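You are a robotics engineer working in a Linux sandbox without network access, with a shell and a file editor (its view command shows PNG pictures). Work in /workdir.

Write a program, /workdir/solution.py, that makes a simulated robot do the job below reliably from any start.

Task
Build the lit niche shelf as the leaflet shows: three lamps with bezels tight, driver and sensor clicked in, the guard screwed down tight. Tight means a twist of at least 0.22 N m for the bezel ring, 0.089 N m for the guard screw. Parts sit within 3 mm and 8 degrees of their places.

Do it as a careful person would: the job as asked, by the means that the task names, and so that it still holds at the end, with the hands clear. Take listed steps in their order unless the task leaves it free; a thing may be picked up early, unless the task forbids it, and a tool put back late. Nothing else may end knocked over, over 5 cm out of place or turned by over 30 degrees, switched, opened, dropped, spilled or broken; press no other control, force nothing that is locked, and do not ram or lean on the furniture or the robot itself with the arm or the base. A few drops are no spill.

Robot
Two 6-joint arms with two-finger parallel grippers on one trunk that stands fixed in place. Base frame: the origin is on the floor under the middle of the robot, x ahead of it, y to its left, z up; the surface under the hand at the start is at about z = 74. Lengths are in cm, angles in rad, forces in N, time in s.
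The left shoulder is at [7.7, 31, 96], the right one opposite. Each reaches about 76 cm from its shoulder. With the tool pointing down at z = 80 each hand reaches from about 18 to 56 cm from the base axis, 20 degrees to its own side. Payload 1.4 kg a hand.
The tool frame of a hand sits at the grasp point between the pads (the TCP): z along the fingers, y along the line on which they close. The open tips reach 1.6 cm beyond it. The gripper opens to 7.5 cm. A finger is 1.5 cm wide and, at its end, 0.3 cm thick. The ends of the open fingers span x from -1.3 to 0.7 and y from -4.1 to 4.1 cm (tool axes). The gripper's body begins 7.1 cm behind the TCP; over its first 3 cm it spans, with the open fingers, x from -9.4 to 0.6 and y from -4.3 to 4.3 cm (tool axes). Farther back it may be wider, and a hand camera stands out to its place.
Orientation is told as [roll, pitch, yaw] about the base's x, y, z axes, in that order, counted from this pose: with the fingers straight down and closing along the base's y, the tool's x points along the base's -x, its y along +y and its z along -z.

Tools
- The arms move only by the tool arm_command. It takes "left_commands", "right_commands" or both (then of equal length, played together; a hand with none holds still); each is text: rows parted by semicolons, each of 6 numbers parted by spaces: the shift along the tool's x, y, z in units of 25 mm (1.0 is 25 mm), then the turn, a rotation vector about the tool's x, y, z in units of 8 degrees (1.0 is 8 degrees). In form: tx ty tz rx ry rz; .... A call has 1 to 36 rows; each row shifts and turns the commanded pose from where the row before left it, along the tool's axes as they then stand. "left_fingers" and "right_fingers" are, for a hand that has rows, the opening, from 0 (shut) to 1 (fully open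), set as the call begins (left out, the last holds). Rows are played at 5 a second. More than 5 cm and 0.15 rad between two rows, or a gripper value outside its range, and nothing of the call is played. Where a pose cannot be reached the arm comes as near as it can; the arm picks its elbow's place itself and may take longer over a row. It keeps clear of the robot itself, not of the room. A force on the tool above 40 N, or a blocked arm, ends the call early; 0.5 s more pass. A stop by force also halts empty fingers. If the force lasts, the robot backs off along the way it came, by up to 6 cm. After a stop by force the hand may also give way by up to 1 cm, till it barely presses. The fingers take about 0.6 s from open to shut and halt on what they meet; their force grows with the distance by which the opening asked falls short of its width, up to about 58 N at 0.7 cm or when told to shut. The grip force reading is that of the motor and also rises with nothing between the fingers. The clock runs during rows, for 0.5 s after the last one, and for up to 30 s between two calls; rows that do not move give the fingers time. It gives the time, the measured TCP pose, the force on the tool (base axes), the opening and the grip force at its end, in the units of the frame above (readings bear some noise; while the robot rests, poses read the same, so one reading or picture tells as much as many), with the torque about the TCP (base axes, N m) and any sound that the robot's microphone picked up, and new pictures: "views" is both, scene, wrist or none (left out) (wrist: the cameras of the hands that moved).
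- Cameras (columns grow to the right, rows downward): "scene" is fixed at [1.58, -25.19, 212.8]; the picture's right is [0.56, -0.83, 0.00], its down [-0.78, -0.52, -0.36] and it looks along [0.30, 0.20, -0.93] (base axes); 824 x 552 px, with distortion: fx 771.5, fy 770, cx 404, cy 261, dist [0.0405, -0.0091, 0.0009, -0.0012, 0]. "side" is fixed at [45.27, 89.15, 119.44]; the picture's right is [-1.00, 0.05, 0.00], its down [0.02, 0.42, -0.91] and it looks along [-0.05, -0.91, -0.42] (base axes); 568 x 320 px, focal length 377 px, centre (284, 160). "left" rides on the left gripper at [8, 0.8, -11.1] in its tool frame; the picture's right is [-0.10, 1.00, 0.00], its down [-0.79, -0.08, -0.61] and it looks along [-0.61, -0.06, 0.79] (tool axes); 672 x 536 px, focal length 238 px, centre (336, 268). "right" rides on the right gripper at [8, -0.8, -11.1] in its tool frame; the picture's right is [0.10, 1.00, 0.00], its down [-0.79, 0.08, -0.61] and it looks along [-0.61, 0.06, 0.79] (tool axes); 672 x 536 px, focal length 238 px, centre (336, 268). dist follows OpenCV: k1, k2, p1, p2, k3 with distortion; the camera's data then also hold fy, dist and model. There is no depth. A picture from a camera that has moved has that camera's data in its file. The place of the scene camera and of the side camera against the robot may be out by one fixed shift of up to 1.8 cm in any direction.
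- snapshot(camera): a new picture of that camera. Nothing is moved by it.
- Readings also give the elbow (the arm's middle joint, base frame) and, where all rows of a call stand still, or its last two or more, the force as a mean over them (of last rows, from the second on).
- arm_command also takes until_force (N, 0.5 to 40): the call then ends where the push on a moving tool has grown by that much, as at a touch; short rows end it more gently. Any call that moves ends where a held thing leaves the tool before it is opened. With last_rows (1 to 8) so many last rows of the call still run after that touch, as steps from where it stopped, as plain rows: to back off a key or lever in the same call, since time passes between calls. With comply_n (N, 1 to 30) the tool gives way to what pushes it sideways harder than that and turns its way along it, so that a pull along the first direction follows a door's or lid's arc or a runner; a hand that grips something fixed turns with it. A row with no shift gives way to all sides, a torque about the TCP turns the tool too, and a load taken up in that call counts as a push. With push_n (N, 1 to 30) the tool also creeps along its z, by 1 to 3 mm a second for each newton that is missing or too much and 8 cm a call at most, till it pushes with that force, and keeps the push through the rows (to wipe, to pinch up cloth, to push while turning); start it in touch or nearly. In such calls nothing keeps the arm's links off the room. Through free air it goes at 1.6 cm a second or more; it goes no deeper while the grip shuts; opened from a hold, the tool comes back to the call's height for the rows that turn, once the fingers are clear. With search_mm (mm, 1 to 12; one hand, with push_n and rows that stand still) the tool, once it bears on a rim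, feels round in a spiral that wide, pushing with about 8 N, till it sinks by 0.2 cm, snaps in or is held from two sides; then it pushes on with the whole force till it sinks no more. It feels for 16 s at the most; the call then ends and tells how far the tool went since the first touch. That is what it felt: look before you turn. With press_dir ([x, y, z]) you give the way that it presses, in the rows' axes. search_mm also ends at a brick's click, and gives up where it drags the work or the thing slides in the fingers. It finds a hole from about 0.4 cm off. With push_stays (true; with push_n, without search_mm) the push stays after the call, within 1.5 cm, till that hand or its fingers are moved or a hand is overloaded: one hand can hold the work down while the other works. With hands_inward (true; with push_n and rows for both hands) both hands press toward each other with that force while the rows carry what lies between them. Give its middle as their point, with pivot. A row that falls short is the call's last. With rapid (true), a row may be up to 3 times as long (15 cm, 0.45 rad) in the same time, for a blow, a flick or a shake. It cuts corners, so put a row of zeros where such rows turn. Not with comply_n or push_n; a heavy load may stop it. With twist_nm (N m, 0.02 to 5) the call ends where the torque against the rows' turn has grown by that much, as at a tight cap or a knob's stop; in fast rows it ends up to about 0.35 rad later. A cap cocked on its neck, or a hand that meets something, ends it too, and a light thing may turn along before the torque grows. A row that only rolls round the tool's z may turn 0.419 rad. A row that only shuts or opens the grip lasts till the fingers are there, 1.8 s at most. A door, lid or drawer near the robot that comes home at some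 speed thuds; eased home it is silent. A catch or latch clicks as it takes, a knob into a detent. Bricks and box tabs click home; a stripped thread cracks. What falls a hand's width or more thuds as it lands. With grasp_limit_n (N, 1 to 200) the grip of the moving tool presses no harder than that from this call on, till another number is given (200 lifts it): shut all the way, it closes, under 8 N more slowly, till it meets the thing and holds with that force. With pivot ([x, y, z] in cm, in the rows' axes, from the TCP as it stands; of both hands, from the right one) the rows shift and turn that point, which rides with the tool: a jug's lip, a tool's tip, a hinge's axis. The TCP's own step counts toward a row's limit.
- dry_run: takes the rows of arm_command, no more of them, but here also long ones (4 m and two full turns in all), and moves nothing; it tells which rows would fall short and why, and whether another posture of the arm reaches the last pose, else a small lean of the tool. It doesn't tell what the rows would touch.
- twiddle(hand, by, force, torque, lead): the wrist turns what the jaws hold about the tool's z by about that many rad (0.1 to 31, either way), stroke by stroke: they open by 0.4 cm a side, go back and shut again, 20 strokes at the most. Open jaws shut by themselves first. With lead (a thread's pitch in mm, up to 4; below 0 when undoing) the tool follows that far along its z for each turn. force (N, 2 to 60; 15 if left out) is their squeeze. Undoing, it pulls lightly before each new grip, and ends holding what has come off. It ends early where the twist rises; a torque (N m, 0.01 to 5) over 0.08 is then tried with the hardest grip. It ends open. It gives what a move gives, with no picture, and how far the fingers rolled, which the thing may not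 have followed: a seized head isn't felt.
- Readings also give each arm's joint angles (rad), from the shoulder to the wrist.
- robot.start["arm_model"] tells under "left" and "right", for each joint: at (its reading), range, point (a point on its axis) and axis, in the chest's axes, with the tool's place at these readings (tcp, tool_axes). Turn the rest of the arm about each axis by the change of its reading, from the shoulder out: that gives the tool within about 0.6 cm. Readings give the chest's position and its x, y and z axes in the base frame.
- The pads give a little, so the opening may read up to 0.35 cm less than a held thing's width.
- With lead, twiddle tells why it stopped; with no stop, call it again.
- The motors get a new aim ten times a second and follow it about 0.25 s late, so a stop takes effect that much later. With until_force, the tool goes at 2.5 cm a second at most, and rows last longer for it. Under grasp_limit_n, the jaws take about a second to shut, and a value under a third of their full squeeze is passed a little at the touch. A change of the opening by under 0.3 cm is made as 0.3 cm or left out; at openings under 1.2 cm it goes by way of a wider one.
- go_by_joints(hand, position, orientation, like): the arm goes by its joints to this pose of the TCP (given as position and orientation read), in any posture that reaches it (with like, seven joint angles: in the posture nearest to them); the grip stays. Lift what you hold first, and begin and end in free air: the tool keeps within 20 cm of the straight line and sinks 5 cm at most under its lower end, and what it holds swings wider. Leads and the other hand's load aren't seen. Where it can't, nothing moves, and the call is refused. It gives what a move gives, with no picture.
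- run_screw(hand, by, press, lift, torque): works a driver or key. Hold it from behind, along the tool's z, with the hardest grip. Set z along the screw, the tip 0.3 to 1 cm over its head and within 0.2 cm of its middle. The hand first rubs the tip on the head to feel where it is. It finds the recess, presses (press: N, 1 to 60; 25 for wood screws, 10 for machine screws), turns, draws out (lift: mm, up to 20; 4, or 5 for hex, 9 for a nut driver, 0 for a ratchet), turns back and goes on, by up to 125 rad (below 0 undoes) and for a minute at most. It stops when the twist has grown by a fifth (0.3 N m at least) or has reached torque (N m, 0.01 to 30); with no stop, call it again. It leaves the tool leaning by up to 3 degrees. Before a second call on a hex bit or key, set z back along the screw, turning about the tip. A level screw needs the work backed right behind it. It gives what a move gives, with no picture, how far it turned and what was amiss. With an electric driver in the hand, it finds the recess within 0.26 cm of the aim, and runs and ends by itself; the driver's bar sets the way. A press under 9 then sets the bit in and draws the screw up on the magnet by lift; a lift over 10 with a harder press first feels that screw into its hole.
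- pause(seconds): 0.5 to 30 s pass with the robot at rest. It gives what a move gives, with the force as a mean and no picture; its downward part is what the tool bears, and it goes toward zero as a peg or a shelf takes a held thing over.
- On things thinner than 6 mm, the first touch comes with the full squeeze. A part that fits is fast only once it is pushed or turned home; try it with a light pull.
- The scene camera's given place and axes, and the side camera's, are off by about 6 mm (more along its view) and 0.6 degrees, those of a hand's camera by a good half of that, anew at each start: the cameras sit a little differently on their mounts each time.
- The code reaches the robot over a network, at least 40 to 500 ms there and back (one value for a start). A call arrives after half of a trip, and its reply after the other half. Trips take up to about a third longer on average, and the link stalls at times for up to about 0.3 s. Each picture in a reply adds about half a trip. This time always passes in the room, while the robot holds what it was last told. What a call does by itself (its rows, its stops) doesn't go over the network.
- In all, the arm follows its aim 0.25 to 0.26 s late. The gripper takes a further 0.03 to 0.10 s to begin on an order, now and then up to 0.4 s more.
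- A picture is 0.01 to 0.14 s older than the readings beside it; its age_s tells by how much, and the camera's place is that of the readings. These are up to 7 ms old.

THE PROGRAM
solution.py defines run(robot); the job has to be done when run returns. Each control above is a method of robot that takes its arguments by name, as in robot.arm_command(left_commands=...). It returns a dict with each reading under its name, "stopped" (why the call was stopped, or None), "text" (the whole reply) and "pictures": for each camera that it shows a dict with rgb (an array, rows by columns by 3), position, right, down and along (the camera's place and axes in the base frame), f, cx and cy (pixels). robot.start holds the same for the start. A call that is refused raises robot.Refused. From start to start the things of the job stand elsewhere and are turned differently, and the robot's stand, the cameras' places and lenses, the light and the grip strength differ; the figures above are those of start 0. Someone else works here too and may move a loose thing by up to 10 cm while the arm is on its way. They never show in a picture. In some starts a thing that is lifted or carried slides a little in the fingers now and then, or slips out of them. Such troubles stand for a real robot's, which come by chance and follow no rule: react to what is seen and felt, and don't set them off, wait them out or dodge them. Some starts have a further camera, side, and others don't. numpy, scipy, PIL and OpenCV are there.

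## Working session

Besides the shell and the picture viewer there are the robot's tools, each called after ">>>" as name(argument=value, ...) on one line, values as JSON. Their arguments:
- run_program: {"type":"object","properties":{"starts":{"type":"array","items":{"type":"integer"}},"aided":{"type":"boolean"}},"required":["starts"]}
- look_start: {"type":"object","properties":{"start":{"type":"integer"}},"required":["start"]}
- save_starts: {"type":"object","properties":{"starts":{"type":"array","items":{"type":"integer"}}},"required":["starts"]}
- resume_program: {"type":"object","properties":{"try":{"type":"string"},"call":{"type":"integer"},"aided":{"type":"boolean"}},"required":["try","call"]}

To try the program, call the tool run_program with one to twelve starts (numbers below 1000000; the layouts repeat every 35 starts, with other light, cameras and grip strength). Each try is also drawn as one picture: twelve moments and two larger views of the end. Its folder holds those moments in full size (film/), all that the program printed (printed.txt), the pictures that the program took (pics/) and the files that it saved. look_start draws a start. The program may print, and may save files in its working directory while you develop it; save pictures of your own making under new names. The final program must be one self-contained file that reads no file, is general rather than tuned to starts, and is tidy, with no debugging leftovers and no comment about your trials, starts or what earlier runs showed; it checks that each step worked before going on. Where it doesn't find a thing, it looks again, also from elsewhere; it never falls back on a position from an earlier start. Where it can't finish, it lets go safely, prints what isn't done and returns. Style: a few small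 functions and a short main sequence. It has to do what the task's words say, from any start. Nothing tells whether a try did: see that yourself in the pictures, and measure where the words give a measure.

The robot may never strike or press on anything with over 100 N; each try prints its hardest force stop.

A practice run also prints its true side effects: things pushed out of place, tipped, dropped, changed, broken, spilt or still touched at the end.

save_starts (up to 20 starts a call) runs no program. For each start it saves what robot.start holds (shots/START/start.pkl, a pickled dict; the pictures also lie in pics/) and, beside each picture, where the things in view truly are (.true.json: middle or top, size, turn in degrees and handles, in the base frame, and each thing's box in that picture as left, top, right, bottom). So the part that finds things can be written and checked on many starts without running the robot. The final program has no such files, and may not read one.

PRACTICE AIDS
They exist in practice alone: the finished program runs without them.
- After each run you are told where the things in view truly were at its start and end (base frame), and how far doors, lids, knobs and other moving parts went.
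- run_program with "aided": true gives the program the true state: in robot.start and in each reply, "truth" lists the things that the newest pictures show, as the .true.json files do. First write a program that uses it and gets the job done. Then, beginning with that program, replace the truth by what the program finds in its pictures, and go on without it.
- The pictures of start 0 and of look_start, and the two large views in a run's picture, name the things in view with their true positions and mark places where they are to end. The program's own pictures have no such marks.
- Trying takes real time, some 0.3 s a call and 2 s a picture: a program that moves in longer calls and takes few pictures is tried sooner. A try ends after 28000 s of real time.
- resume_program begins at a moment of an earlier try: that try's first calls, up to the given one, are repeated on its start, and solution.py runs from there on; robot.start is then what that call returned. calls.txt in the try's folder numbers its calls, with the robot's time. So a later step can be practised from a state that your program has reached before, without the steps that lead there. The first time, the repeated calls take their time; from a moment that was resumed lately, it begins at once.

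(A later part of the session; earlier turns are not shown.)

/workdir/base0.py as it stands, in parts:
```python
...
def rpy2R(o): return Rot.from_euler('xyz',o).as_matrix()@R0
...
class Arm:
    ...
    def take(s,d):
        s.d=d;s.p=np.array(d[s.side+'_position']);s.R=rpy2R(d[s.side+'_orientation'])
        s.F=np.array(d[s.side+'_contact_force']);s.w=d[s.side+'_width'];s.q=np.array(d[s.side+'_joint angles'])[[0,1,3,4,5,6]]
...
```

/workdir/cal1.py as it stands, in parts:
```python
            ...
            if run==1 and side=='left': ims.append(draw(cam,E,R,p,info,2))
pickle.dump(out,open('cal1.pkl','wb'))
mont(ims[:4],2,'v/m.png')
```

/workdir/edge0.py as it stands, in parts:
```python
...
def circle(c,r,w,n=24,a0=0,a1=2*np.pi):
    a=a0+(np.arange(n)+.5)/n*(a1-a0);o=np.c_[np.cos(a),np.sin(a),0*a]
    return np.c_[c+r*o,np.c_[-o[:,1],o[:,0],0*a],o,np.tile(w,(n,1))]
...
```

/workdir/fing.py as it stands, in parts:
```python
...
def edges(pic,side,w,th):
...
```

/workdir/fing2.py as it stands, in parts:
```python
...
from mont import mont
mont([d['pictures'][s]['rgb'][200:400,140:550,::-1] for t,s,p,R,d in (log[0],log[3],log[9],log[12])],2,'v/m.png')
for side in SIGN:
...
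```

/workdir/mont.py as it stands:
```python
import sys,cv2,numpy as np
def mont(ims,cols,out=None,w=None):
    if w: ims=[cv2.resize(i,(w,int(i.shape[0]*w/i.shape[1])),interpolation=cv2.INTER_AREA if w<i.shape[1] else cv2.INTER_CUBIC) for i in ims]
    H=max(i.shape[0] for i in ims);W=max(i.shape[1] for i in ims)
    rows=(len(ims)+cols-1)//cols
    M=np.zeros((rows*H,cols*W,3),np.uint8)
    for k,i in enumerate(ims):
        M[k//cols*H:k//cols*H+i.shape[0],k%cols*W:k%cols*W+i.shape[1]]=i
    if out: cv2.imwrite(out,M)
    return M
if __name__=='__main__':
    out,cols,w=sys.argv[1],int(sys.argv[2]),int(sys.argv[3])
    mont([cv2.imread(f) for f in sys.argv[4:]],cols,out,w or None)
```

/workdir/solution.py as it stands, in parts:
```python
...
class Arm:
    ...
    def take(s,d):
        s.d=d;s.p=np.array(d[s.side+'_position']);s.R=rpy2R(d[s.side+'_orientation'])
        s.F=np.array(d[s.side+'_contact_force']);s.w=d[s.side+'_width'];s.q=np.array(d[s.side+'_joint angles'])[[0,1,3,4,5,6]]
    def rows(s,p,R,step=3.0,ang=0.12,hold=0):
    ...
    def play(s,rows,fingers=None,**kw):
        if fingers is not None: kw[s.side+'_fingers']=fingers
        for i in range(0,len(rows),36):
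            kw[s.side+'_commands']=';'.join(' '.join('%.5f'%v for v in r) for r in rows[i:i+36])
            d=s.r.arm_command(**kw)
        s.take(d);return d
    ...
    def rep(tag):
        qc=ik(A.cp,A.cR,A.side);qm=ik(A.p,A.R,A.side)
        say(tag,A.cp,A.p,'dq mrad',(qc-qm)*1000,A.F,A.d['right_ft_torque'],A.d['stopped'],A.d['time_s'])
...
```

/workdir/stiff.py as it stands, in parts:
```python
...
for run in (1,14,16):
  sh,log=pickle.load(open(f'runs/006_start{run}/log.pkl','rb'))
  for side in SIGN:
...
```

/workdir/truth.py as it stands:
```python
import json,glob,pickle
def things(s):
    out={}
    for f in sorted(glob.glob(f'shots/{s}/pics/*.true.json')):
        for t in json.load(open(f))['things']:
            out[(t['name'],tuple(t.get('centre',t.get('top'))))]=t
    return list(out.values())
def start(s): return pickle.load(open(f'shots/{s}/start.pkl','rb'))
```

View /workdir/v/m.png

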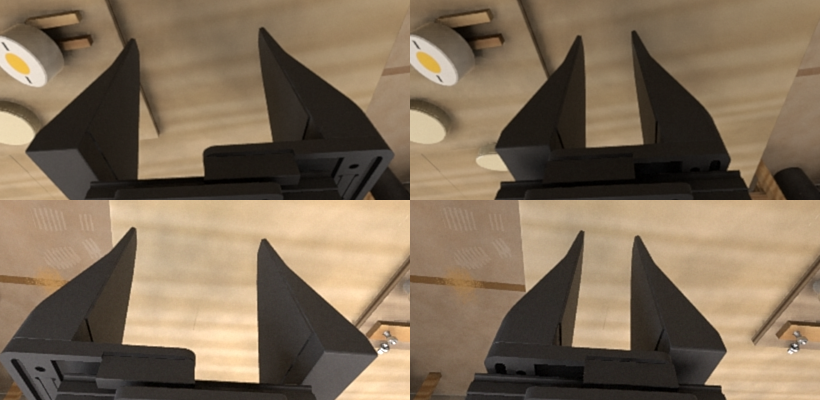

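```bash
mkdir -p /workdir/src; cd /workdir
cat > src/a_geom.py <<'E'
import cv2
import numpy as np
from scipy.spatial.transform import Rotation

TABLE = 74.0
X, Y, Z = np.eye(3)
PI = np.pi


class Trouble(Exception):
    """A step did not work out."""


# ---------------------------------------------------------------- poses (4 x 4, cm and rad)

def move(x=0.0, y=0.0, z=0.0):
    T = np.eye(4)
    T[:3, 3] = x, y, z
    return T


def turn(vector):
    T = np.eye(4)
    T[:3, :3] = cv2.Rodrigues(np.array(vector, float))[0]
    return T


def inv(T):
    out = np.eye(4)
    out[:3, :3] = T[:3, :3].T
    out[:3, 3] = -T[:3, 3] @ T[:3, :3]
    return out


def step_of(T):
    """Shift and rotation vector of a pose."""
    return np.r_[T[:3, 3], Rotation.from_matrix(T[:3, :3]).as_rotvec()]


def pose_of(step):
    return move(*step[:3]) @ turn(step[3:])


def carry(T, points):
    return np.asarray(points) @ T[:3, :3].T + T[:3, 3]


def between(A, B, t):
    return A @ pose_of(t * step_of(inv(A) @ B))


def norm(v):
    return np.linalg.norm(v, axis=-1)


def yaw_of(T):
    return np.arctan2(T[1, 0], T[0, 0])


def tilt_of(T):
    return np.arccos(np.clip(T[2, 2], -1, 1))


def wrap(angle):
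    return (angle + PI) % (2 * PI) - PI


# ---------------------------------------------------------------- the arms' kinematics

DOWN = np.diag([-1.0, 1.0, -1.0, 1.0])
SIDES = {"left": 1, "right": -1}
LOW = np.array([-2.58, -1.536, 0.30, -1.536, 0.035, -2.059])
HIGH = np.array([2.58, 2.059, 3.054, 1.536, 3.107, 2.059])
UPPER_ARM, FOREARM, WRIST, HAND = 26.4, np.array([24.5, 0, 6.0]), 7.4, np.array([4.4, 0, 16.63])


def links(q, sign):
    """The frames of the six joints, then that of the tool."""
    out = [move(6, 30 * sign, 96) @ turn(-sign * q[0] * Z)]
    out.append(out[-1] @ move(2) @ turn(q[1] * Y))
    out.append(out[-1] @ move(z=UPPER_ARM) @ turn((q[2] - PI / 2) * Y))
    out.append(out[-1] @ move(*FOREARM) @ turn((q[3] - PI / 2) * Y))
    out.append(out[-1] @ move(z=-WRIST) @ turn(sign * (q[4] - PI / 2) * X))
    out.append(out[-1] @ turn(sign * q[5] * Z))
    return out + [out[-1] @ DOWN @ move(*HAND)]


def forward(q, sign):
    return links(q, sign)[-1]


def inverse(T, sign):
    """Joint angles for a pose or a stack of poses; the elbow's angle is negative where it is too far."""
    wrist = T[..., :3, 3] - T[..., :3, :3] @ HAND - [6, 30 * sign, 96]
    swing = np.arctan2(wrist[..., 1], wrist[..., 0])
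    R = T[..., :3, :3] * [-1, 1, -1]
    c, s = np.cos(swing)[..., None], np.sin(swing)[..., None]
    ahead, across = c * R[..., 0, :] + s * R[..., 1, :], c * R[..., 1, :] - s * R[..., 0, :]
    pitch = np.arctan2(ahead[..., 2], R[..., 2, 2])
    lean = -np.arcsin(np.clip(across[..., 2], -1, 1))
    roll = np.arctan2(across[..., 0], across[..., 1])
    x = norm(wrist[..., :2]) - 2 + WRIST * np.sin(pitch)
    z = wrist[..., 2] + WRIST * np.cos(pitch)
    a, b = UPPER_ARM, norm(FOREARM)
    cosine = (x * x + z * z - a * a - b * b) / (2 * a * b)
    bend = np.arccos(np.clip(cosine, -1, 1))
    shoulder = np.arctan2(x, z) - np.arctan2(b * np.sin(bend), a + b * np.cos(bend))
    elbow = np.where(cosine > 1, -cosine, bend + np.arctan2(FOREARM[2], FOREARM[0]))
    return np.stack([-sign * swing, shoulder, elbow, pitch - shoulder - elbow + PI, PI / 2 + sign * lean,
                     sign * roll], -1)


def jacobian(q, sign):
    """How the tool shifts (m) and turns for each joint, in the base's axes."""
    *joints, tool = links(q, sign)
    axes = [-sign * Z, Y, Y, Y, sign * X, sign * Z]
    axes = np.array([F[:3, :3] @ a for F, a in zip(joints, axes)])
    return np.r_[np.cross(axes, [(tool - F)[:3, 3] / 100 for F in joints]).T, axes.T]


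E
cat > src/b_vision.py <<'E'
# ---------------------------------------------------------------- pictures and edge models

class View:
    """A picture with the pose of its camera and a mask of what the gripper leaves free."""

    def __init__(self, picture, pose=None):
        self.rgb = picture["rgb"]
        self.image = cv2.GaussianBlur(self.rgb.astype(np.float32), (0, 0), 0.6)
        self.free = np.ones(self.rgb.shape[:2], np.float32)
        self.focal = np.array([picture["f"], picture.get("fy", picture["f"])])
        self.centre = np.array([picture["cx"], picture["cy"]]) - 0.5
        self.dist = picture.get("dist")
        if pose is None:
            pose = move(*picture["position"])
            axes = np.array([picture["right"], picture["down"], picture["along"]]).T
            pose[:3, :3] = Rotation.from_matrix(axes).as_matrix()
        self.pose = pose

    @property
    def eye(self):
        return self.pose[:3, 3]

    def project(self, points):
        local = (points - self.eye) @ self.pose[:3, :3]
        u = local[..., :2] / np.maximum(local[..., 2:], 0.01)
        if self.dist is not None:
            k1, k2, p1, p2, k3 = self.dist
            x, y = u[..., 0], u[..., 1]
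            r = x * x + y * y
            g = 1 + r * (k1 + r * (k2 + r * k3))
            u = np.stack([x * g + 2 * p1 * x * y + p2 * (r + 2 * x * x),
                          y * g + p1 * (r + 2 * y * y) + 2 * p2 * x * y], -1)
        return u * self.focal + self.centre

    def hide(self, points, margin=2):
        """Mask the outline of these points."""
        hull = cv2.convexHull(np.clip(self.project(points), -3000, 3000).round().astype(np.int32))
        cv2.fillConvexPoly(self.free, hull, 0)
        cv2.polylines(self.free, [hull], True, 0, 2 * margin + 1)


def sample(image, pixels):
    """The image at these places; zero outside it."""
    flat = np.asarray(pixels, np.float32).reshape(-1, 2)
    padded = np.r_[flat, np.zeros((-len(flat) % 512, 2), np.float32)].reshape(-1, 512, 2)
    out = cv2.remap(image, padded, None, cv2.INTER_LINEAR).reshape((-1,) + image.shape[2:])
    return out[:len(flat)].reshape(pixels.shape[:-1] + image.shape[2:])


# An edge model has a row for each point: place, direction along the edge, direction across it,
# and the mix of red, green and blue that rises in that direction.
LIGHTER = np.array([0.6, 0.4, 0.0])
BLUER = np.array([0.0, 0.0, 1.0])
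REDDER = np.array([1.0, 0.0, -1.0])


def arc(centre, radius, rises, n=32, start=0.0, end=2 * PI):
    a = start + (np.arange(n) + 0.5) / n * (end - start)
    out = np.c_[np.cos(a), np.sin(a), 0 * a]
    return np.c_[centre + radius * out, np.cross(Z, out), out, np.tile(rises, (n, 1))]


def line(a, b, across, rises, step=0.5):
    a, b = np.array(a, float), np.array(b, float)
    n = max(1, round(norm(b - a) / step))
    t = (np.arange(n)[:, None] + 0.5) / n
    return np.c_[a + t * (b - a), np.tile(np.r_[(b - a) / norm(b - a), across, rises], (n, 1))]


def rectangle(centre, x, y, rises, step=0.5, corner=0.15):
    c = np.array(centre, float)
    sides = [line(c + s * x * X - (y - corner) * Y, c + s * x * X + (y - corner) * Y, s * X, rises, step) for s in (-1, 1)]
    sides += [line(c + s * y * Y - (x - corner) * X, c + s * y * Y + (x - corner) * X, s * Y, rises, step) for s in (-1, 1)]
    return np.vstack(sides)


def draw_edges(view, edges, poses):
    """Pixel, direction along and direction across for each edge point, at one pose or a stack of poses."""
    R = np.swapaxes(poses[..., :3, :3], -1, -2)
    points = edges[:, :3] @ R + poses[..., None, :3, 3]
    u = view.project(points)
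    along = view.project(points + 0.01 * edges[:, 3:6] @ R) - u
    along /= norm(along)[..., None] + 1e-12
    across = along[..., ::-1] * [1, -1]
    outward = view.project(points + 0.01 * edges[:, 6:9] @ R) - u
    return u, along, across * np.sign((across * outward).sum(-1, keepdims=True))


def find_edges(view, edges, T, reach):
    """For each edge point the best matching edge within reach: its pixel, its normal and a weight."""
    u, along, across = draw_edges(view, edges, T)
    s = np.arange(-reach - 1, reach + 1.01, 0.5)
    strip = u[:, None] + s[:, None] * across[:, None]
    colours = sum(sample(view.image, strip + k * along[:, None]) for k in (-1, 0, 1)) / 3
    level = (colours * edges[:, None, 9:]).sum(-1)
    rise = level[:, 2:] - level[:, :-2]
    before, at, after, s = rise[:, :-2], rise[:, 1:-1], rise[:, 2:], s[2:-2]
    peaks = at * (at >= before) * (at >= after) * (sample(view.free, strip[:, 2:-2]) > 0.9)
    best = np.arange(len(u)), np.argmax(peaks * np.exp(-0.5 * (s / reach) ** 2), 1)
    offset = s[best[1]] + 0.25 * (before - after)[best] / np.minimum((before - 2 * at + after)[best], -1e-6)
    seen = (sample(view.free, u) > 0.9) & (sample(view.free, u + 3 * across) + sample(view.free, u - 3 * across) > 0.9)
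    weight = np.minimum(peaks[best] / 15, 1) * (peaks[best] > 2.5) * seen
    return u + np.where(weight > 0, offset, 0)[:, None] * across, across, weight, seen


class Fit:
    """A pose fitted to edges, the share and count of the visible points that agree, and how sure it is."""

    def __init__(self, view, edges, guess, spread, reaches=(5, 3, 2, 2), start=None):
        T, swell = (guess if start is None else start), 0.0
        prior = np.r_[1 / np.array(spread, float) ** 2, 1 / 0.15 ** 2]
        for reach in reaches:
            found, across, weight, seen = find_edges(view, edges, T, reach)
            for k in range(3):
                points = carry(T, edges[:, :3])
                u = view.project(points)
                slope = np.stack([((view.project(points + 1e-3 * a) - u) * across).sum(1) * 1e3
                                  for a in T[:3, :3].T], 1)
                J = np.c_[slope, np.cross(edges[:, :3], slope), np.sign(edges[:, 9:].sum(1))]
                miss = ((found - u) * across).sum(1) - swell * J[:, 6]
                w = weight / (1 + (miss / max(0.45, reach / (1.5 + 1.5 * k))) ** 2) ** 2 / 0.5 ** 2
                sure = J.T @ (J * w[:, None])
                back = np.r_[step_of(inv(T) @ guess), -swell]
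                change = np.linalg.solve(sure + np.diag(prior), J.T @ (w * miss) + prior * back)
                T, swell = T @ pose_of(change[:6]), swell + change[6]
        self.pose, self.sure = T, sure[:6, :6]
        self.agrees = (weight > 0) & (abs(miss) < 0.8)
        self.count = int(self.agrees.sum())
        self.share = self.count / max(seen.sum(), 1)
        self.score = (weight * np.exp(-(miss / 0.8) ** 2)).sum()


def edge_scores(view, edges, poses, blur=1.5):
    """How well the picture's edges follow the model at each of these poses."""
    u, _, across = draw_edges(view, edges, poses)
    image = cv2.GaussianBlur(view.image, (0, 0), blur)
    ahead, behind = u + blur * across, u - blur * across
    rise = ((sample(image, ahead) - sample(image, behind)) * edges[:, 9:]).sum(-1)
    free = np.minimum(sample(view.free, ahead), sample(view.free, behind)) > 0.9
    return (np.tanh(rise / 20) * free).sum(-1)


def shifted(T, xs, ys, zs=(0.0,)):
    """The pose, shifted over a grid in the base's axes."""
    grid = np.stack(np.meshgrid(xs, ys, zs), -1).reshape(-1, 3)
    poses = np.tile(T, (len(grid), 1, 1))
    poses[:, :3, 3] += grid
    return poses


def span(reach, step):
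    n = round(reach / step)
    return np.arange(-n, n + 1) * step


E
cat > src/c_models.py <<'E'
# ---------------------------------------------------------------- shapes of the gripper and the shelf

CAMERA = {"left": pose_of([8.04, 0.785, -11.13, -0.496, -0.548, 1.601]),
          "right": pose_of([8.04, -0.785, -11.13, -0.533, -0.484, 1.415])}
FINGER_INSIDE = np.array([[0.05, 0.02, 1.46], [-0.5, 0.02, 1.42], [-0.83, 0.02, 1.18], [-1.06, 0.02, 0.83],
                          [-1.56, 0.03, 0.23], [-2.08, 0.04, -0.34], [-2.84, 0.09, -1.18], [-3.6, 0.15, -2.0],
                          [-4.37, 0.2, -2.85]])
FINGER_OUTSIDE = np.array([[0.45, 0.28, 1.25], [0.57, 0.43, 0.6], [0.58, 0.55, -0.09], [0.6, 0.69, -0.9],
                           [0.61, 0.83, -1.48], [0.64, 1.04, -2.02], [0.65, 1.43, -2.95], [0.65, 1.93, -4.13],
                           [0.62, 2.24, -4.8], [0.55, 2.5, -5.5]])


def on_finger(points, width, sign):
    return (np.asarray(points) + width / 2 * Y) * [1, sign, 1]


def finger_edges(width):
    rows = []
    for sign in (-1, 1):
        for outline, across in ((FINGER_INSIDE, -Y), (FINGER_OUTSIDE, Y)):
            p = on_finger(outline, width, sign)
            rows += [line(a, b, sign * across, LIGHTER, 0.2) for a, b in zip(p, p[1:])]
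        rows.append(line(*on_finger([[0.3, 0.05, 1.45], [0.3, 0.25, 1.45]], width, sign), X + Z, LIGHTER, 0.07))
    return np.vstack(rows)


LAMPS = [np.array([x, -4.2, 0]) for x in (-9.6, 0, 9.6)]
KEY = np.array([0, 3.7, 0])
POCKET = np.array([-3.2, 4.8, 0])
SCREW_HOLES = [POCKET + 7.3 * s * X for s in (-1, 1)]
SENSOR_HOLE = np.array([10.8, 4.8, 0])
SHELF_TOP = TABLE + 2.8


def shelf_edges():
    rows = [arc(c, 2.635, LIGHTER) for c in LAMPS] + [arc(c + KEY, 0.315, LIGHTER, 8) for c in LAMPS]
    rows += [arc(c, 0.21, LIGHTER, 8) for c in SCREW_HOLES] + [arc(SENSOR_HOLE, 0.81, LIGHTER, 16)]
    rows += [rectangle(POCKET, 5.535, 1.84, LIGHTER), rectangle([0, 0, 0], 15, 8.5, BLUER - 0.7 * X, 1.0, 0.5)]
    for s in (-1, 1):
        h = 0.155 * s
        rows += [line([a, 1.5 + h, 0], [b, 1.5 + h, 0], s * Y, -BLUER) for a, b in ((-9.2, -0.5), (0.5, 9.1))]
        rows += [line([x + h, a, 0], [x + h, b, 0], s * X, -BLUER, 0.3) for x, a, b in
                 ((-9.6, 0.1, 1.2), (0, 0.1, 1.2), (0, 1.8, 2.8), (9.6, 0.1, 1.2), (10.8, 1.8, 3.7))]
    return np.vstack(rows)


SHELF_EDGES = shelf_edges()


E
cat > dev.py <<'E'
# offline helpers: exec the sources
import glob,pickle,sys,json
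for _f in sorted(glob.glob('/workdir/src/[a-x]_*.py')): exec(compile(open(_f).read(),_f,'exec'))
from mont import mont
from truth import things,start
np.set_printoptions(precision=3,suppress=True,linewidth=190)
def overlay(view,E,T,agrees=None,s=3,pad=12,size=None):
    u=view.project(carry(T,E[:,:3]));H,W=view.rgb.shape[:2]
    x0,y0=np.clip(u.min(0)-pad,0,[W-20,H-20]).astype(int);x1,y1=np.clip(u.max(0)+pad,[x0+20,y0+20],[W,H]).astype(int)
    if size: s=size/max(x1-x0,y1-y0)
    im=cv2.resize(view.rgb[y0:y1,x0:x1,::-1],None,fx=s,fy=s,interpolation=cv2.INTER_CUBIC)
    for i,v in enumerate(u):
        c=(0,255,0) if agrees is None or agrees[i] else (0,0,255)
        if abs(v).max()<3000: cv2.circle(im,tuple(np.round(((v-[x0,y0]+.5)*s-.5)*16).astype(int)),14,c,-1,cv2.LINE_AA,4)
    return im
def label(im,t):
    im=np.ascontiguousarray(im);cv2.putText(im,t,(2,12),0,.42,(0,0,0),3);cv2.putText(im,t,(2,12),0,.42,(0,255,255),1);return im
E
cat > t1.py <<'E'
from dev import *
def calib(pic,side,w):
    v=View(pic,CAMERA[side]);E=finger_edges(w)
    P=shifted(np.eye(4),span(.9,.1),span(.9,.1),span(.6,.3));T=P[np.argmax(edge_scores(v,E[::2],P))]
    f=Fit(v,E,np.eye(4),[.3]*3+[.005]*3,(5,3,2,2,2),start=T);return v,E,f
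ims=[]
for run in (1,14,16):
    sh,log=pickle.load(open(f'runs/006_start{run}/log.pkl','rb'))
    for side in SIDES:
        o=[]
        for tag,s,p,R,d in log:
            if s==side and d[s+'_width']>2:
                v,E,f=calib(d['pictures'][s],s,d[s+'_width']);o.append(np.r_[step_of(inv(f.pose)@CAMERA[s])[:3]-CAMERA[s][:3,3],np.degrees(step_of(inv(f.pose))[3:]),f.pose[:3,3],f.share])
        o=np.array(o);print(run,side,np.median(o,0),'\n     sd',np.std(o,0),o[2,6:9]-np.median(o,0)[6:9]);ims.append(overlay(v,E,f.pose,f.agrees,1.5))
mont(ims[:4],2,'v/m.png')
o=[]
for s in range(37):
    st=start(s)
    for side in SIDES:
        v,E,f=calib(st['pictures'][side],side,7.5);o.append(np.r_[f.pose[:3,3],np.degrees(step_of(f.pose)[3:]),f.share])
o=np.array(o);print(o.mean(0),o.std(0),np.sort(o[:,-1])[:8])
E
time python3 t1.py
```

```text
1 left [ 0.172 -0.243 -0.087 -0.117 -0.116  0.128 -0.151  0.239  0.101  0.875] 
     sd [0.01  0.012 0.014 0.036 0.03  0.033 0.01  0.002 0.013 0.033] [-0.054 -0.003  0.066]
1 right [ 0.087  0.183  0.265 -0.044 -0.488 -0.158  0.004 -0.216 -0.198  0.861] 
     sd [0.009 0.012 0.016 0.04  0.049 0.026 0.011 0.002 0.014 0.04 ] [-0.057  0.007  0.063]
14 left [ 0.304  0.632  0.196 -0.051 -0.222  0.05  -0.264 -0.634 -0.165  0.872] 
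     sd [0.019 0.011 0.027 0.032 0.029 0.038 0.018 0.003 0.027 0.047] [-0.077 -0.012  0.106]
14 right [-0.222 -0.152  0.346 -0.034 -0.236 -0.106  0.262  0.134 -0.313  0.868] 
     sd [0.02  0.018 0.033 0.065 0.056 0.045 0.021 0.003 0.032 0.036] [-0.106  0.012  0.158]
16 left [-0.272 -0.065 -0.088  0.077 -0.243  0.068  0.318  0.089  0.12   0.882] 
     sd [0.008 0.012 0.011 0.042 0.038 0.034 0.005 0.002 0.011 0.031] [ 0.001  0.001 -0.021]
16 right [-0.456 -0.132  0.08   0.037 -0.08  -0.047  0.472  0.133 -0.067  0.889] 
     sd [0.009 0.013 0.014 0.047 0.052 0.038 0.01  0.003 0.013 0.024] [-0.043  0.003  0.06 ]
[ 0.01  -0.048 -0.009  0.036  0.283 -0.014  0.895] [0.286 0.235 0.319 0.182 0.127 0.103 0.016] [0.84  0.847 0.861 0.861 0.868 0.868 0.868 0.875]
real	0m10.926s
user	0m10.648s
sys	0m1.014s
```

View /workdir/v/m.png

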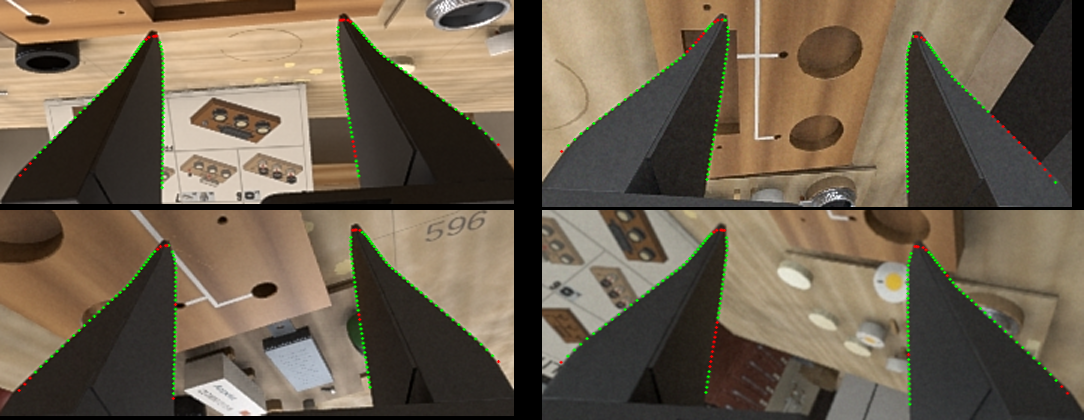

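```bash
cd /workdir; python3 - <<'E'
import re
s=open('src/c_models.py').read()
a=s.index('FINGER_INSIDE =');b=s.index('def on_finger')
s=s[:a]+'''FINGER_INSIDE = np.array([[0.5, 0.02, 1.46], [-0.5, 0.02, 1.42], [-0.82, 0.02, 1.18], [-1.06, 0.02, 0.83],
                          [-1.56, 0.03, 0.24], [-2.08, 0.04, -0.33], [-2.85, 0.09, -1.17], [-3.61, 0.15, -1.98],
                          [-4.38, 0.2, -2.83]])
FINGER_OUTSIDE = np.array([[0.57, 0.3, 1.25], [0.57, 0.43, 0.6], [0.58, 0.55, -0.09], [0.6, 0.69, -0.9],
                           [0.6, 0.83, -1.48], [0.63, 1.04, -2.02], [0.64, 1.43, -2.95], [0.63, 1.93, -4.13],
                           [0.6, 2.24, -4.8], [0.52, 2.5, -5.5]])


'''+s[b:]
s=s.replace('[[0.3, 0.05, 1.45], [0.3, 0.25, 1.45]]','[[0.56, 0.05, 1.46], [0.56, 0.25, 1.46]]')
open('src/c_models.py','w').write(s)
E
cat > t2.py <<'E'
from dev import *
from scipy.optimize import least_squares
from base0 import rpy2R
old=pickle.load(open('cal1.pkl','rb'));data={}
def mk(R,p): T=move(*p);T[:3,:3]=R;return T
for (run,side),L in old.items():
    E=finger_edges(7.5);v=View(L[0][0]['pictures'][side],CAMERA[side])
    P=shifted(np.eye(4),span(.9,.1),span(.9,.1),span(.6,.3));T=P[np.argmax(edge_scores(v,E[::2],P))]
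    f=Fit(v,E,np.eye(4),[.3]*3+[.005]*3,(5,3,2,2,2),start=T);M=inv(f.pose)@CAMERA[side];print(run,side,step_of(f.pose),f.share)
    prev=None;rows=[]
    for d,R,p,info,Rs,ps in L:
        tool=mk(rpy2R(d[side+'_orientation']),d[side+'_position']);q=inverse(tool,SIDES[side]);dr=np.sign(q-prev) if prev is not None else 0*q;prev=q
        v=View(d['pictures'][side]);tl=v.pose@inv(M)
        for s in (-1,1): v.hide(carry(tl,on_finger(np.r_[FINGER_INSIDE,FINGER_OUTSIDE,[[.6,2.6,-7],[-6,0,-6]]],7.5,s)))
        v.free[345:]=0
        f=Fit(v,SHELF_EDGES,mk(R,p),[1]*3+[.1]*3,(3,2,2))
        if f.count>180: rows.append((q,dr,inv(f.pose)@tl))
    data[run,side]=(mk(Rs,ps),rows)
def sag(q,dr,k,sg):
    F=links(q,sg);phi=q[1]+q[2]+q[3]-PI;reach=norm(F[4][:2,3]-F[0][:2,3])/50
    return np.array([k[0]*dr[0],k[1]*reach,k[2]*np.cos(q[1]+q[2]-PI/2),k[3]*np.sin(phi)+k[6]*np.tanh(phi/.05),k[4]*np.sin(q[4]-PI/2)+k[7]*np.tanh((q[4]-PI/2)/.05),k[5]*dr[5]])+k[8:14]*dr*[0,1,1,1,1,0]
def res(x,raw=False):
    o=[];pr=[]
    for i,((run,side),(S,rows)) in enumerate(data.items()):
        y=x[17+9*i:26+9*i];Sw=S@pose_of([y[6],y[7],0,0,0,y[8]]);pr.append(y/np.r_[[.04]*6,.1,.1,.01])
        for q,dr,rel in rows:
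            T=forward(q+y[:6]+sag(q,dr,x[:14],SIDES[side]),SIDES[side])@move(*x[14:17]);O=Sw@rel
            o.append(np.r_[(O-T)[:3,3],step_of(O@inv(T))[3:]*20])
    o=np.array(o)
    return o if raw else np.r_[o.ravel()/.05,np.concatenate(pr),x[:14]/.02,x[14:17]/.2]
r=least_squares(res,np.zeros(17+54),loss='soft_l1',max_nfev=8);x=r.x;o=res(x,True)
print('k',np.round(x[:14],4).tolist(),'tcp',x[14:17]);print(np.sqrt((o**2).mean(0))*[1,1,1,2.86,2.86,2.86]);print(np.degrees(x[17:].reshape(6,9)[:,:6]))
E
time python3 t2.py
```

```text
1 left [-0.146  0.238  0.087  0.002 -0.001 -0.003] 0.8986486486486487
1 right [ 0.013 -0.214 -0.193 -0.     0.008  0.003] 0.9054054054054054
14 left [-0.267 -0.636 -0.155  0.001  0.002 -0.001] 0.9256756756756757
14 right [ 0.258  0.137 -0.3    0.     0.002  0.002] 0.9054054054054054
16 left [ 0.316  0.086  0.136 -0.002  0.002 -0.001] 0.9391891891891891
16 right [ 0.473  0.136 -0.05  -0.002 -0.     0.001] 0.8783783783783784
k [-0.0012, 0.0055, 0.0002, -0.001, 0.0009, -0.0003, -0.0034, 0.0016, -0.0, 0.0016, 0.0007, -0.0003, -0.0012, -0.0] tcp [-0.001 -0.002  0.   ]
[0.205 0.108 0.115 1.016 0.764 1.013]
[[ 0.331 -0.203  0.128 -0.794 -0.395  0.585]
 [-0.244  0.089  0.038  0.599  1.383 -1.283]
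 [-0.499 -0.033  0.124 -0.267 -0.6    1.597]
 [ 0.445 -0.034 -0.106 -0.609  0.7   -0.407]
 [ 0.543  0.1   -0.166 -0.253  1.772 -1.292]
 [-0.491  0.215 -0.062  0.508  0.002 -1.317]]
real	0m22.199s
user	0m22.570s
sys	0m0.276s
```

```bash
cd /workdir; python3 - <<'E'
s=open('t2.py').read()
s=s.replace("r=least_squares(res,np.zeros(17+54),loss='soft_l1',max_nfev=8);x=r.x;","""x=np.zeros(71)
for it in range(5):
    r=res(x);J=np.array([(res(x+1e-5*e)-r)/1e-5 for e in np.eye(71)]).T;w=1/np.sqrt(1+(r/2)**2) if it>1 else np.ones(len(r))
    x-=np.linalg.solve(J.T@(J*w[:,None]),J.T@(w*r))
""").replace(";print(run,side,step_of(f.pose),f.share)","")
open('t2.py','w').write(s)
E
time python3 t2.py
```

```text
k [-0.0017, 0.0132, 0.0008, -0.0083, -0.0107, -0.0005, -0.0017, 0.0003, 0.0, -0.0002, 0.0002, 0.0, -0.0005, 0.0] tcp [-0.045 -0.004  0.083]
[0.056 0.062 0.057 0.205 0.185 0.092]
[[ 0.252 -0.746  0.121 -1.832  0.028  0.559]
 [ 0.434  0.146 -0.94   2.82   2.894 -2.067]
 [-0.527 -0.58   0.028 -0.618 -0.474  4.971]
 [ 0.465 -0.938  0.413 -1.063  0.773 -0.832]
 [ 0.734 -0.754  0.339 -0.123  2.21  -2.299]
 [-0.771 -0.308 -0.076  1.393 -0.55  -2.934]]
real	0m16.396s
user	0m16.824s
sys	0m0.248s
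```

```bash
cd /workdir; python3 - <<'E'
s=open('src/c_models.py').read()
a=s.index('FINGER_INSIDE =');b=s.index('def on_finger')
s=s[:a]+'''FINGER_INSIDE = np.array([[0.45, 0.02, 1.55], [-0.55, 0.02, 1.51], [-0.87, 0.02, 1.27], [-1.11, 0.02, 0.92],
                          [-1.61, 0.03, 0.33], [-2.13, 0.04, -0.24], [-2.9, 0.09, -1.08], [-3.66, 0.15, -1.89],
                          [-4.43, 0.2, -2.74]])
FINGER_OUTSIDE = np.array([[0.52, 0.3, 1.34], [0.52, 0.43, 0.69], [0.53, 0.55, 0.0], [0.55, 0.69, -0.81],
                           [0.55, 0.83, -1.39], [0.58, 1.04, -1.93], [0.59, 1.43, -2.86], [0.58, 1.93, -4.04],
                           [0.55, 2.24, -4.71], [0.47, 2.5, -5.41]])
FINGER_ROOT = np.array([[0.5, 2.6, -7.0], [0.5, 0.3, -7.0], [-7.0, 0.3, -5.5]])


'''+s[b:]
s=s.replace('[[0.56, 0.05, 1.46], [0.56, 0.25, 1.46]]','[[0.51, 0.05, 1.55], [0.51, 0.25, 1.55]]')
open('src/c_models.py','w').write(s)
E
cat > src/d_arm.py <<'E'
# ---------------------------------------------------------------- one arm

OPEN = 7.5
STIFFNESS = np.array([80.0, 80.0, 80.0, 10.0, 10.0, 10.0])
FRICTION_LAG = np.array([2.0, 6.0, 7.0, 5.0, 3.5, 3.0]) / 1000
BACKLASH = np.array([1.7, 0, 0, 0, 0, 0.5]) / 1000


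class Arm:
    """An arm with soft joints. `q` are the joints as read, `aim` as commanded, `pose` is where the tool truly is."""

    def __init__(self, robot, side):
        self.robot, self.side, self.sign = robot, side, SIDES[side]
        self.offset, self.mount = np.zeros(6), CAMERA[side]
        self.lag = np.outer([-1, 1], FRICTION_LAG)
        self.q, self.play, self.heard = None, np.zeros(6), []
        self.read(robot.start)
        self.aim = self.q

    def read(self, reply):
        tool = move(*reply[self.side + "_position"])
        tool[:3, :3] = Rotation.from_euler("xyz", reply[self.side + "_orientation"]).as_matrix()
        q = inverse(tool @ DOWN, self.sign)
        if self.q is not None:
            self.play = np.clip(self.play + self.q - q, -BACKLASH, BACKLASH)
        self.q, self.reply = q, reply
        self.width = reply[self.side + "_width"]
        self.force = np.array(reply[self.side + "_contact_force"])

    def slack(self, q):
        """What the true joint angles have over the readings: zero errors and sag."""
        s, e, w, r = np.moveaxis(q[..., 1:5], -1, 0)
        reach = UPPER_ARM * np.sin(s) - FOREARM[0] * np.sin(-s - e) - FOREARM[2] * np.cos(s + e)
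        return self.offset + np.stack([0 * s, 0.00026 * (reach - 33), 0 * s, 0.011 * np.sin(s + e + w),
                                       0.0107 * np.cos(r), 0 * s], -1)

    @property
    def joints(self):
        return self.q + self.slack(self.q) + self.play

    @property
    def pose(self):
        return forward(self.joints, self.sign)

    def room(self, poses):
        """The angle that is left to the nearest joint limit; negative where a pose is out of reach."""
        true = inverse(poses, self.sign)
        q = true - self.slack(true)
        return np.minimum(np.minimum(q, true + [9, 9, 0, 9, 9, 9]) - LOW, HIGH - q).min(-1)

    def send(self, aims, width=None, rest=0, speed=4.0, **options):
        """Command these joint angles one after the other, `speed` cm a row at most."""
        rows, here = [], forward(self.aim, self.sign)
        for aim in aims:
            whole = step_of(inv(here) @ forward(aim, self.sign))
            n = int(max(norm(whole[:3]) / speed, norm(whole[3:]) / 0.12, abs(aim - self.aim).max() / 0.25)) + 1
            for t in np.arange(1, n + 1) / n:
                there = forward(self.aim + t * (aim - self.aim), self.sign)
                rows.append(step_of(inv(here) @ there) / np.repeat([2.5, np.radians(8)], 3))
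                here = there
            self.aim = aim
        rows += [np.zeros(6)] * rest
        if width is not None:
            options[self.side + "_fingers"] = float(np.clip(width / OPEN, 0, 1))
        for first in range(0, len(rows), 36):
            options[self.side + "_commands"] = ";".join(" ".join(f"{v:.5f}" for v in row) for row in rows[first:first + 36])
            self.read(self.robot.arm_command(**options))
            trace("send", self)
            if self.reply["stopped"] or "out of reach" in self.reply["text"]:
                self.aim = self.q
                raise Trouble(f"the {self.side} arm was stopped")

    def follow(self, path, **options):
        """Go through these true joint angles, leading each moving joint by its friction."""
        aims, aim, at, before = [], self.aim, self.joints, self.q
        way = np.zeros(6)
        for goal in path:
            moves = abs(goal - at) > 0.0008
            way = np.where(moves, np.sign(goal - at), way)
            led = goal - self.slack(goal) + way * BACKLASH + np.where(way > 0, self.lag[1], self.lag[0])
            aim, at = np.where(moves, led, aim), np.where(moves, goal, at)
            aims.append(aim)
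        self.send(aims, **options)
        return way * (way * (self.q - before) > -0.0004)

    def learn_friction(self, way):
        lag = np.clip(self.aim - self.q, self.lag[0] - 0.004, self.lag[1] + 0.004)
        for row, sign in enumerate((-1, 1)):
            self.lag[row] += 0.7 * (way == sign) * (lag - self.lag[row])

    def straight(self, goal, step=2.0, **options):
        """Move the tool along a straight line."""
        here = self.pose
        whole = step_of(inv(here) @ goal)
        n = int(max(norm(whole[:3]) / step, norm(whole[3:]) / 0.1)) + 1
        poses = np.array([between(here, goal, t) for t in np.arange(1, n + 1) / n])
        if self.room(poses).min() < min(0, self.room(here)):
            raise Trouble(f"the {self.side} arm cannot reach there")
        return self.follow(inverse(poses, self.sign), **options)

    def settle(self, goal, within=0.04, point=np.zeros(3), tries=5, **options):
        """Move through free air till this point of the tool is as near to its place as asked."""
        for _ in range(tries):
            self.learn_friction(self.straight(goal, **options))
            miss = carry(self.pose, point) - carry(goal, point)
            trace("settle", miss)
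            if norm(miss * [1, 1, 0.4]) < within:
                break

    def press(self, force, torque=(0, 0, 0), at=None, **options):
        """Bend the joints' springs so that the tool pushes with this force (N) and torque (N m)."""
        true = self.joints if at is None else inverse(at, self.sign)
        bend = jacobian(true, self.sign).T @ np.r_[force, torque] / STIFFNESS
        self.send([true - self.slack(true) + self.lag.mean(0) + bend], **options)

    def grip(self, width, rest=2, **options):
        self.send([], width=width, rest=rest, **options)

    def jump(self, goal):
        """Go by the joints; this also makes the commanded pose known."""
        angles = Rotation.from_matrix((goal @ DOWN)[:3, :3]).as_euler("xyz")
        self.read(self.robot.go_by_joints(hand=self.side, position=goal[:3, 3].tolist(), orientation=angles.tolist()))
        self.aim = inverse(goal, self.sign)

    def look(self):
        view = View(self.robot.snapshot(camera=self.side)["pictures"][self.side], self.pose @ self.mount)
        for sign in (-1, 1):
            for part in (np.r_[FINGER_INSIDE[:6], FINGER_OUTSIDE[:5]],
                         np.r_[FINGER_INSIDE[4:], FINGER_OUTSIDE[4:], FINGER_ROOT]):
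                view.hide(carry(self.pose, on_finger(part, self.width, sign)))
        view.hide(carry(self.pose, [[x, y, -6.2] for x in (0.3, -40) for y in (-7, 7)] + [[6, y, -14] for y in (-7, 7)]))
        return view

    def calibrate_camera(self, picture):
        """Find how the camera sits on the hand, from the outline of the fingers."""
        view, edges = View(picture, CAMERA[self.side]), finger_edges(self.width)
        poses = shifted(move(), span(0.9, 0.1), span(0.9, 0.1), span(0.6, 0.3))
        start = poses[np.argmax(edge_scores(view, edges[::2], poses))]
        fit = Fit(view, edges, move(), [0.3] * 3 + [0.005] * 3, (5, 3, 2, 2, 2), start)
        if fit.share > 0.75:
            self.mount = inv(fit.pose) @ CAMERA[self.side]
        return fit.share > 0.75


class Rig:
    """Both arms and the shelf. A Kalman filter over the joints' zero errors and the shelf's place ties them together."""

    def __init__(self, robot):
        self.robot = robot
        self.left, self.right = self.arms = [Arm(robot, side) for side in SIDES]
        self.state = np.zeros(15)
        self.doubt = np.diag(np.radians([0.7, 0.7, 0.8, 2, 2, 3] * 2 + [0, 0, 0]) ** 2)

    @property
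    def shelf(self):
        return move(*self.state[12:14], SHELF_TOP) @ turn(self.state[14] * Z)

    def put_shelf(self, T, shift, angle):
        self.state[12:] = *T[:2, 3], yaw_of(T)
        self.doubt[12:], self.doubt[:, 12:] = 0, 0
        self.doubt[12:, 12:] = np.diag([shift, shift, angle]) ** 2

    def set_state(self, state):
        self.state = state
        self.left.offset, self.right.offset = state[:6], state[6:12]

    def learn(self, arm, seen):
        """Take in that this arm's camera sees the shelf at the pose `seen`."""
        relative, before = inv(arm.pose) @ seen, self.state
        noise = np.diag([0.08, 0.08, 0.08, 0.004, 0.004, 0.002]) ** 2

        def miss(state):
            self.set_state(state)
            return step_of(relative @ inv(self.shelf) @ arm.pose)

        state = before
        for _ in range(2):
            r = miss(state)
            H = np.array([(r - miss(state + 1e-5 * e)) / 1e-5 for e in np.eye(15)]).T
            gain = self.doubt @ H.T @ np.linalg.inv(H @ self.doubt @ H.T + noise)
            state = before + gain @ (r + H @ (state - before))
        self.doubt = self.doubt - gain @ H @ self.doubt
        trace("learn", arm.side, miss(before), miss(state))
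        self.set_state(state)

    def find_shelf(self, view, reach, angle, edges=SHELF_EDGES):
        """The shelf as this picture shows it, searched within this many cm and rad of where it was."""
        step = max(0.12, reach / 14)
        poses = np.concatenate([shifted(self.shelf @ turn(a * Z), span(reach, step), span(reach, step))
                                for a in span(angle, 0.03)])
        scores = edge_scores(view, edges[::3], poses, 1.5 + reach / 3)
        spread = [reach] * 3 + [0.005 + angle / 2] * 3
        fits = [Fit(view, edges, self.shelf, spread, (8, 6, 4, 3, 2, 2) if reach > 1 else (4, 3, 2), poses[k])
                for k in np.argsort(-scores)[:1 + 5 * (reach > 1)]]
        return max(fits, key=lambda fit: fit.score)


def hand_at(point, yaw, tilt=0.0):
    """The tool at this point, fingers down, turned by `yaw` and then tilted so that its camera sinks."""
    return move(*point) @ turn(yaw * Z) @ turn(-tilt * Y) @ DOWN


E
cat > debug.py <<'E'
# ---- development only
import pickle, time
np.set_printoptions(precision=2, suppress=True, linewidth=200)
_out = open('out.txt', 'w'); _n = [0]; _t0 = time.time()
def say(*a): print(*a, file=_out, flush=True)
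def keep(name, obj):
    _n[0] += 1
    pickle.dump(obj, open(f'k{_n[0]:03d}_{name}.pkl', 'wb'))
def trace(what, *a):
    if what == 'send':
        r = a[0].reply
        extra = [l for l in r['text'].split('\n') if not l.startswith(('left_', 'right_', 'chest', 'time_s')) and 'joints allow' not in l]
        if extra: say('   !', r['time_s'], a[0].side, extra)
    elif what in QUIET: pass
    else: say('  ', what, *a)
QUIET = set()
E
cat > build.py <<'E'
import glob,sys
src=''.join(open(f).read() for f in sorted(glob.glob('/workdir/src/[a-x]_*.py')))
open('/workdir/solution.py','w').write(src+open('/workdir/debug.py').read()+'\n\n'+open(sys.argv[1]).read())
compile(open('/workdir/solution.py').read(),'s','exec')
E
cat > xcommon.py <<'E'
def truth(rep,name): return [t for t in rep['truth'] if t['name']==name]
def travel(arm,T,z=86):
    a=arm.pose.copy();b=T.copy()
    if a[2,3]<z-1: a[2,3]=z;arm.straight(a,step=4)
    b[2,3]=max(z,b[2,3]);arm.follow([inverse(b,arm.sign)]);arm.settle(T,.1,tries=2)
def park(arm): travel(arm,hand_at([22,50*arm.sign,92],0.8*arm.sign))
def setup(robot):
    rig=Rig(robot);sh=truth(robot.start,'niche shelf')[0]
    rig.put_shelf(move(*sh['centre'][:2],SHELF_TOP)@turn(np.radians(sh['yaw'])*Z),.05,.005)
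    for arm in rig.arms:
        say(arm.calibrate_camera(robot.start['pictures'][arm.side]));arm.jump(hand_at([22,50*arm.sign,92],0.8*arm.sign))
    for arm in rig.arms:
        c=rig.shelf[:3,3]
        for k,(dx,dy,yaw,tilt) in enumerate([(2,4,-.4,0),(2,0,-1.4,0),(3,4,.4,0),(4,0,-.6,.3)]):
            travel(arm,hand_at(c+[dx,dy*arm.sign,9],yaw*arm.sign,tilt))
            v=arm.look();f=rig.find_shelf(v,*((3,.12) if k==0 else (1.2,.03)));say(arm.side,f.count,f.share);rig.learn(arm,f.pose)
        park(arm)
    say(np.degrees(rig.state[:12]),rig.state[12:])
    return rig
E
cat xcommon.py - > x1.py <<'E'
def run(robot):
    rig=setup(robot);QUIET.add('settle');L,R=rig.arms;st=robot.start
    def show(arm,other,name,t,top,yaw,w,depth=1.0):
        c=np.r_[t[:2],top+1.55-depth];G=hand_at(c,yaw)
        arm.grip(w);travel(arm,move(z=3)@G);keep(name+'_above',(arm.look().__dict__,arm.pose));arm.settle(G,.08);arm.grip(0,rest=4)
        say(name,'width',arm.width,arm.reply[arm.side+'_grasp_force']);G=arm.pose
        arm.straight(move(z=3)@G);keep(name+'_held',(arm.look().__dict__,arm.pose))
        s=arm.sign
        H=move(38,4*s,88)@turn(-s*PI/2*Z)@turn(-PI/2*Y)@turn(s*PI/2*X*0)@DOWN@turn(-s*PI/2*Z)
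        say('room',arm.room(H));travel(arm,H,88)
        V=hand_at([38,-1*s,90.5],-s*PI/2*0)@move(-7.5);say('room',other.room(V))
        travel(other,V,91)
        keep(name+'_side',(other.look().__dict__,arm.pose))
        arm.settle(H@turn(-s*0.7*X),.2);keep(name+'_under',(other.look().__dict__,arm.pose))
        park(other);travel(arm,move(z=3)@G);arm.settle(G,.08);arm.grip(w);arm.straight(move(z=4)@G)
    t=truth(st,'lamp housing')[2];show(L,R,'housing',t['centre'],t['foot_top_z'][1],0,6.5)
    t=truth(st,'light module')[2];show(L,R,'module',t['centre'],t['foot_top_z'][1],0,6)
    t=truth(st,'diffuser')[1];show(L,R,'diffuser',t['centre'],t['foot_top_z'][1],0,6.5,.8)
    park(L)
    t=truth(st,'bezel ring')[1];show(R,L,'bezel',t['centre'],t['foot_top_z'][1],0,7.5,1.5)
    t=truth(st,'touch sensor')[0];show(R,L,'sensor',t['centre'],t['foot_top_z'][1],0,4,.6)
    t=truth(st,'plug-in driver')[0];show(R,L,'driver',t['centre'],t['foot_top_z'][1],PI/2,5.5,1.2)
    t=truth(st,'driver guard')[0];show(R,L,'guard',t['centre'],t['foot_top_z'][1],PI/2,5.8,1.0)
E
python3 build.py x1.py; python3 - <<'E'
from dev import *
for s in (1,-1):
    H=move(38,4*s,88)@turn(-s*PI/2*Z)@turn(-PI/2*Y)@DOWN@turn(-s*PI/2*Z);print(H,inverse(H,s))
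    V=hand_at([38,-1*s,90.5],0)@move(-7.5);print(V[:3,3],inverse(V,-s))
E
```

```text
[[-1.  0.  0. 38.]
 [-0.  0. -1.  4.]
 [-0. -1. -0. 88.]
 [ 0.  0.  0.  1.]] [ 0.252  0.913  2.175 -1.517  0.252  1.571]
[45.5 -1.  90.5] [ 0.584  1.22  -1.18   3.102  1.571  0.584]
[[-1. -0.  0. 38.]
 [ 0.  0.  1. -4.]
 [-0.  1. -0. 88.]
 [ 0.  0.  0.  1.]] [ 0.252  0.913  2.175 -1.517  0.252  1.571]
[45.5  1.  90.5] [ 0.584  1.22  -1.18   3.102  1.571  0.584]
```

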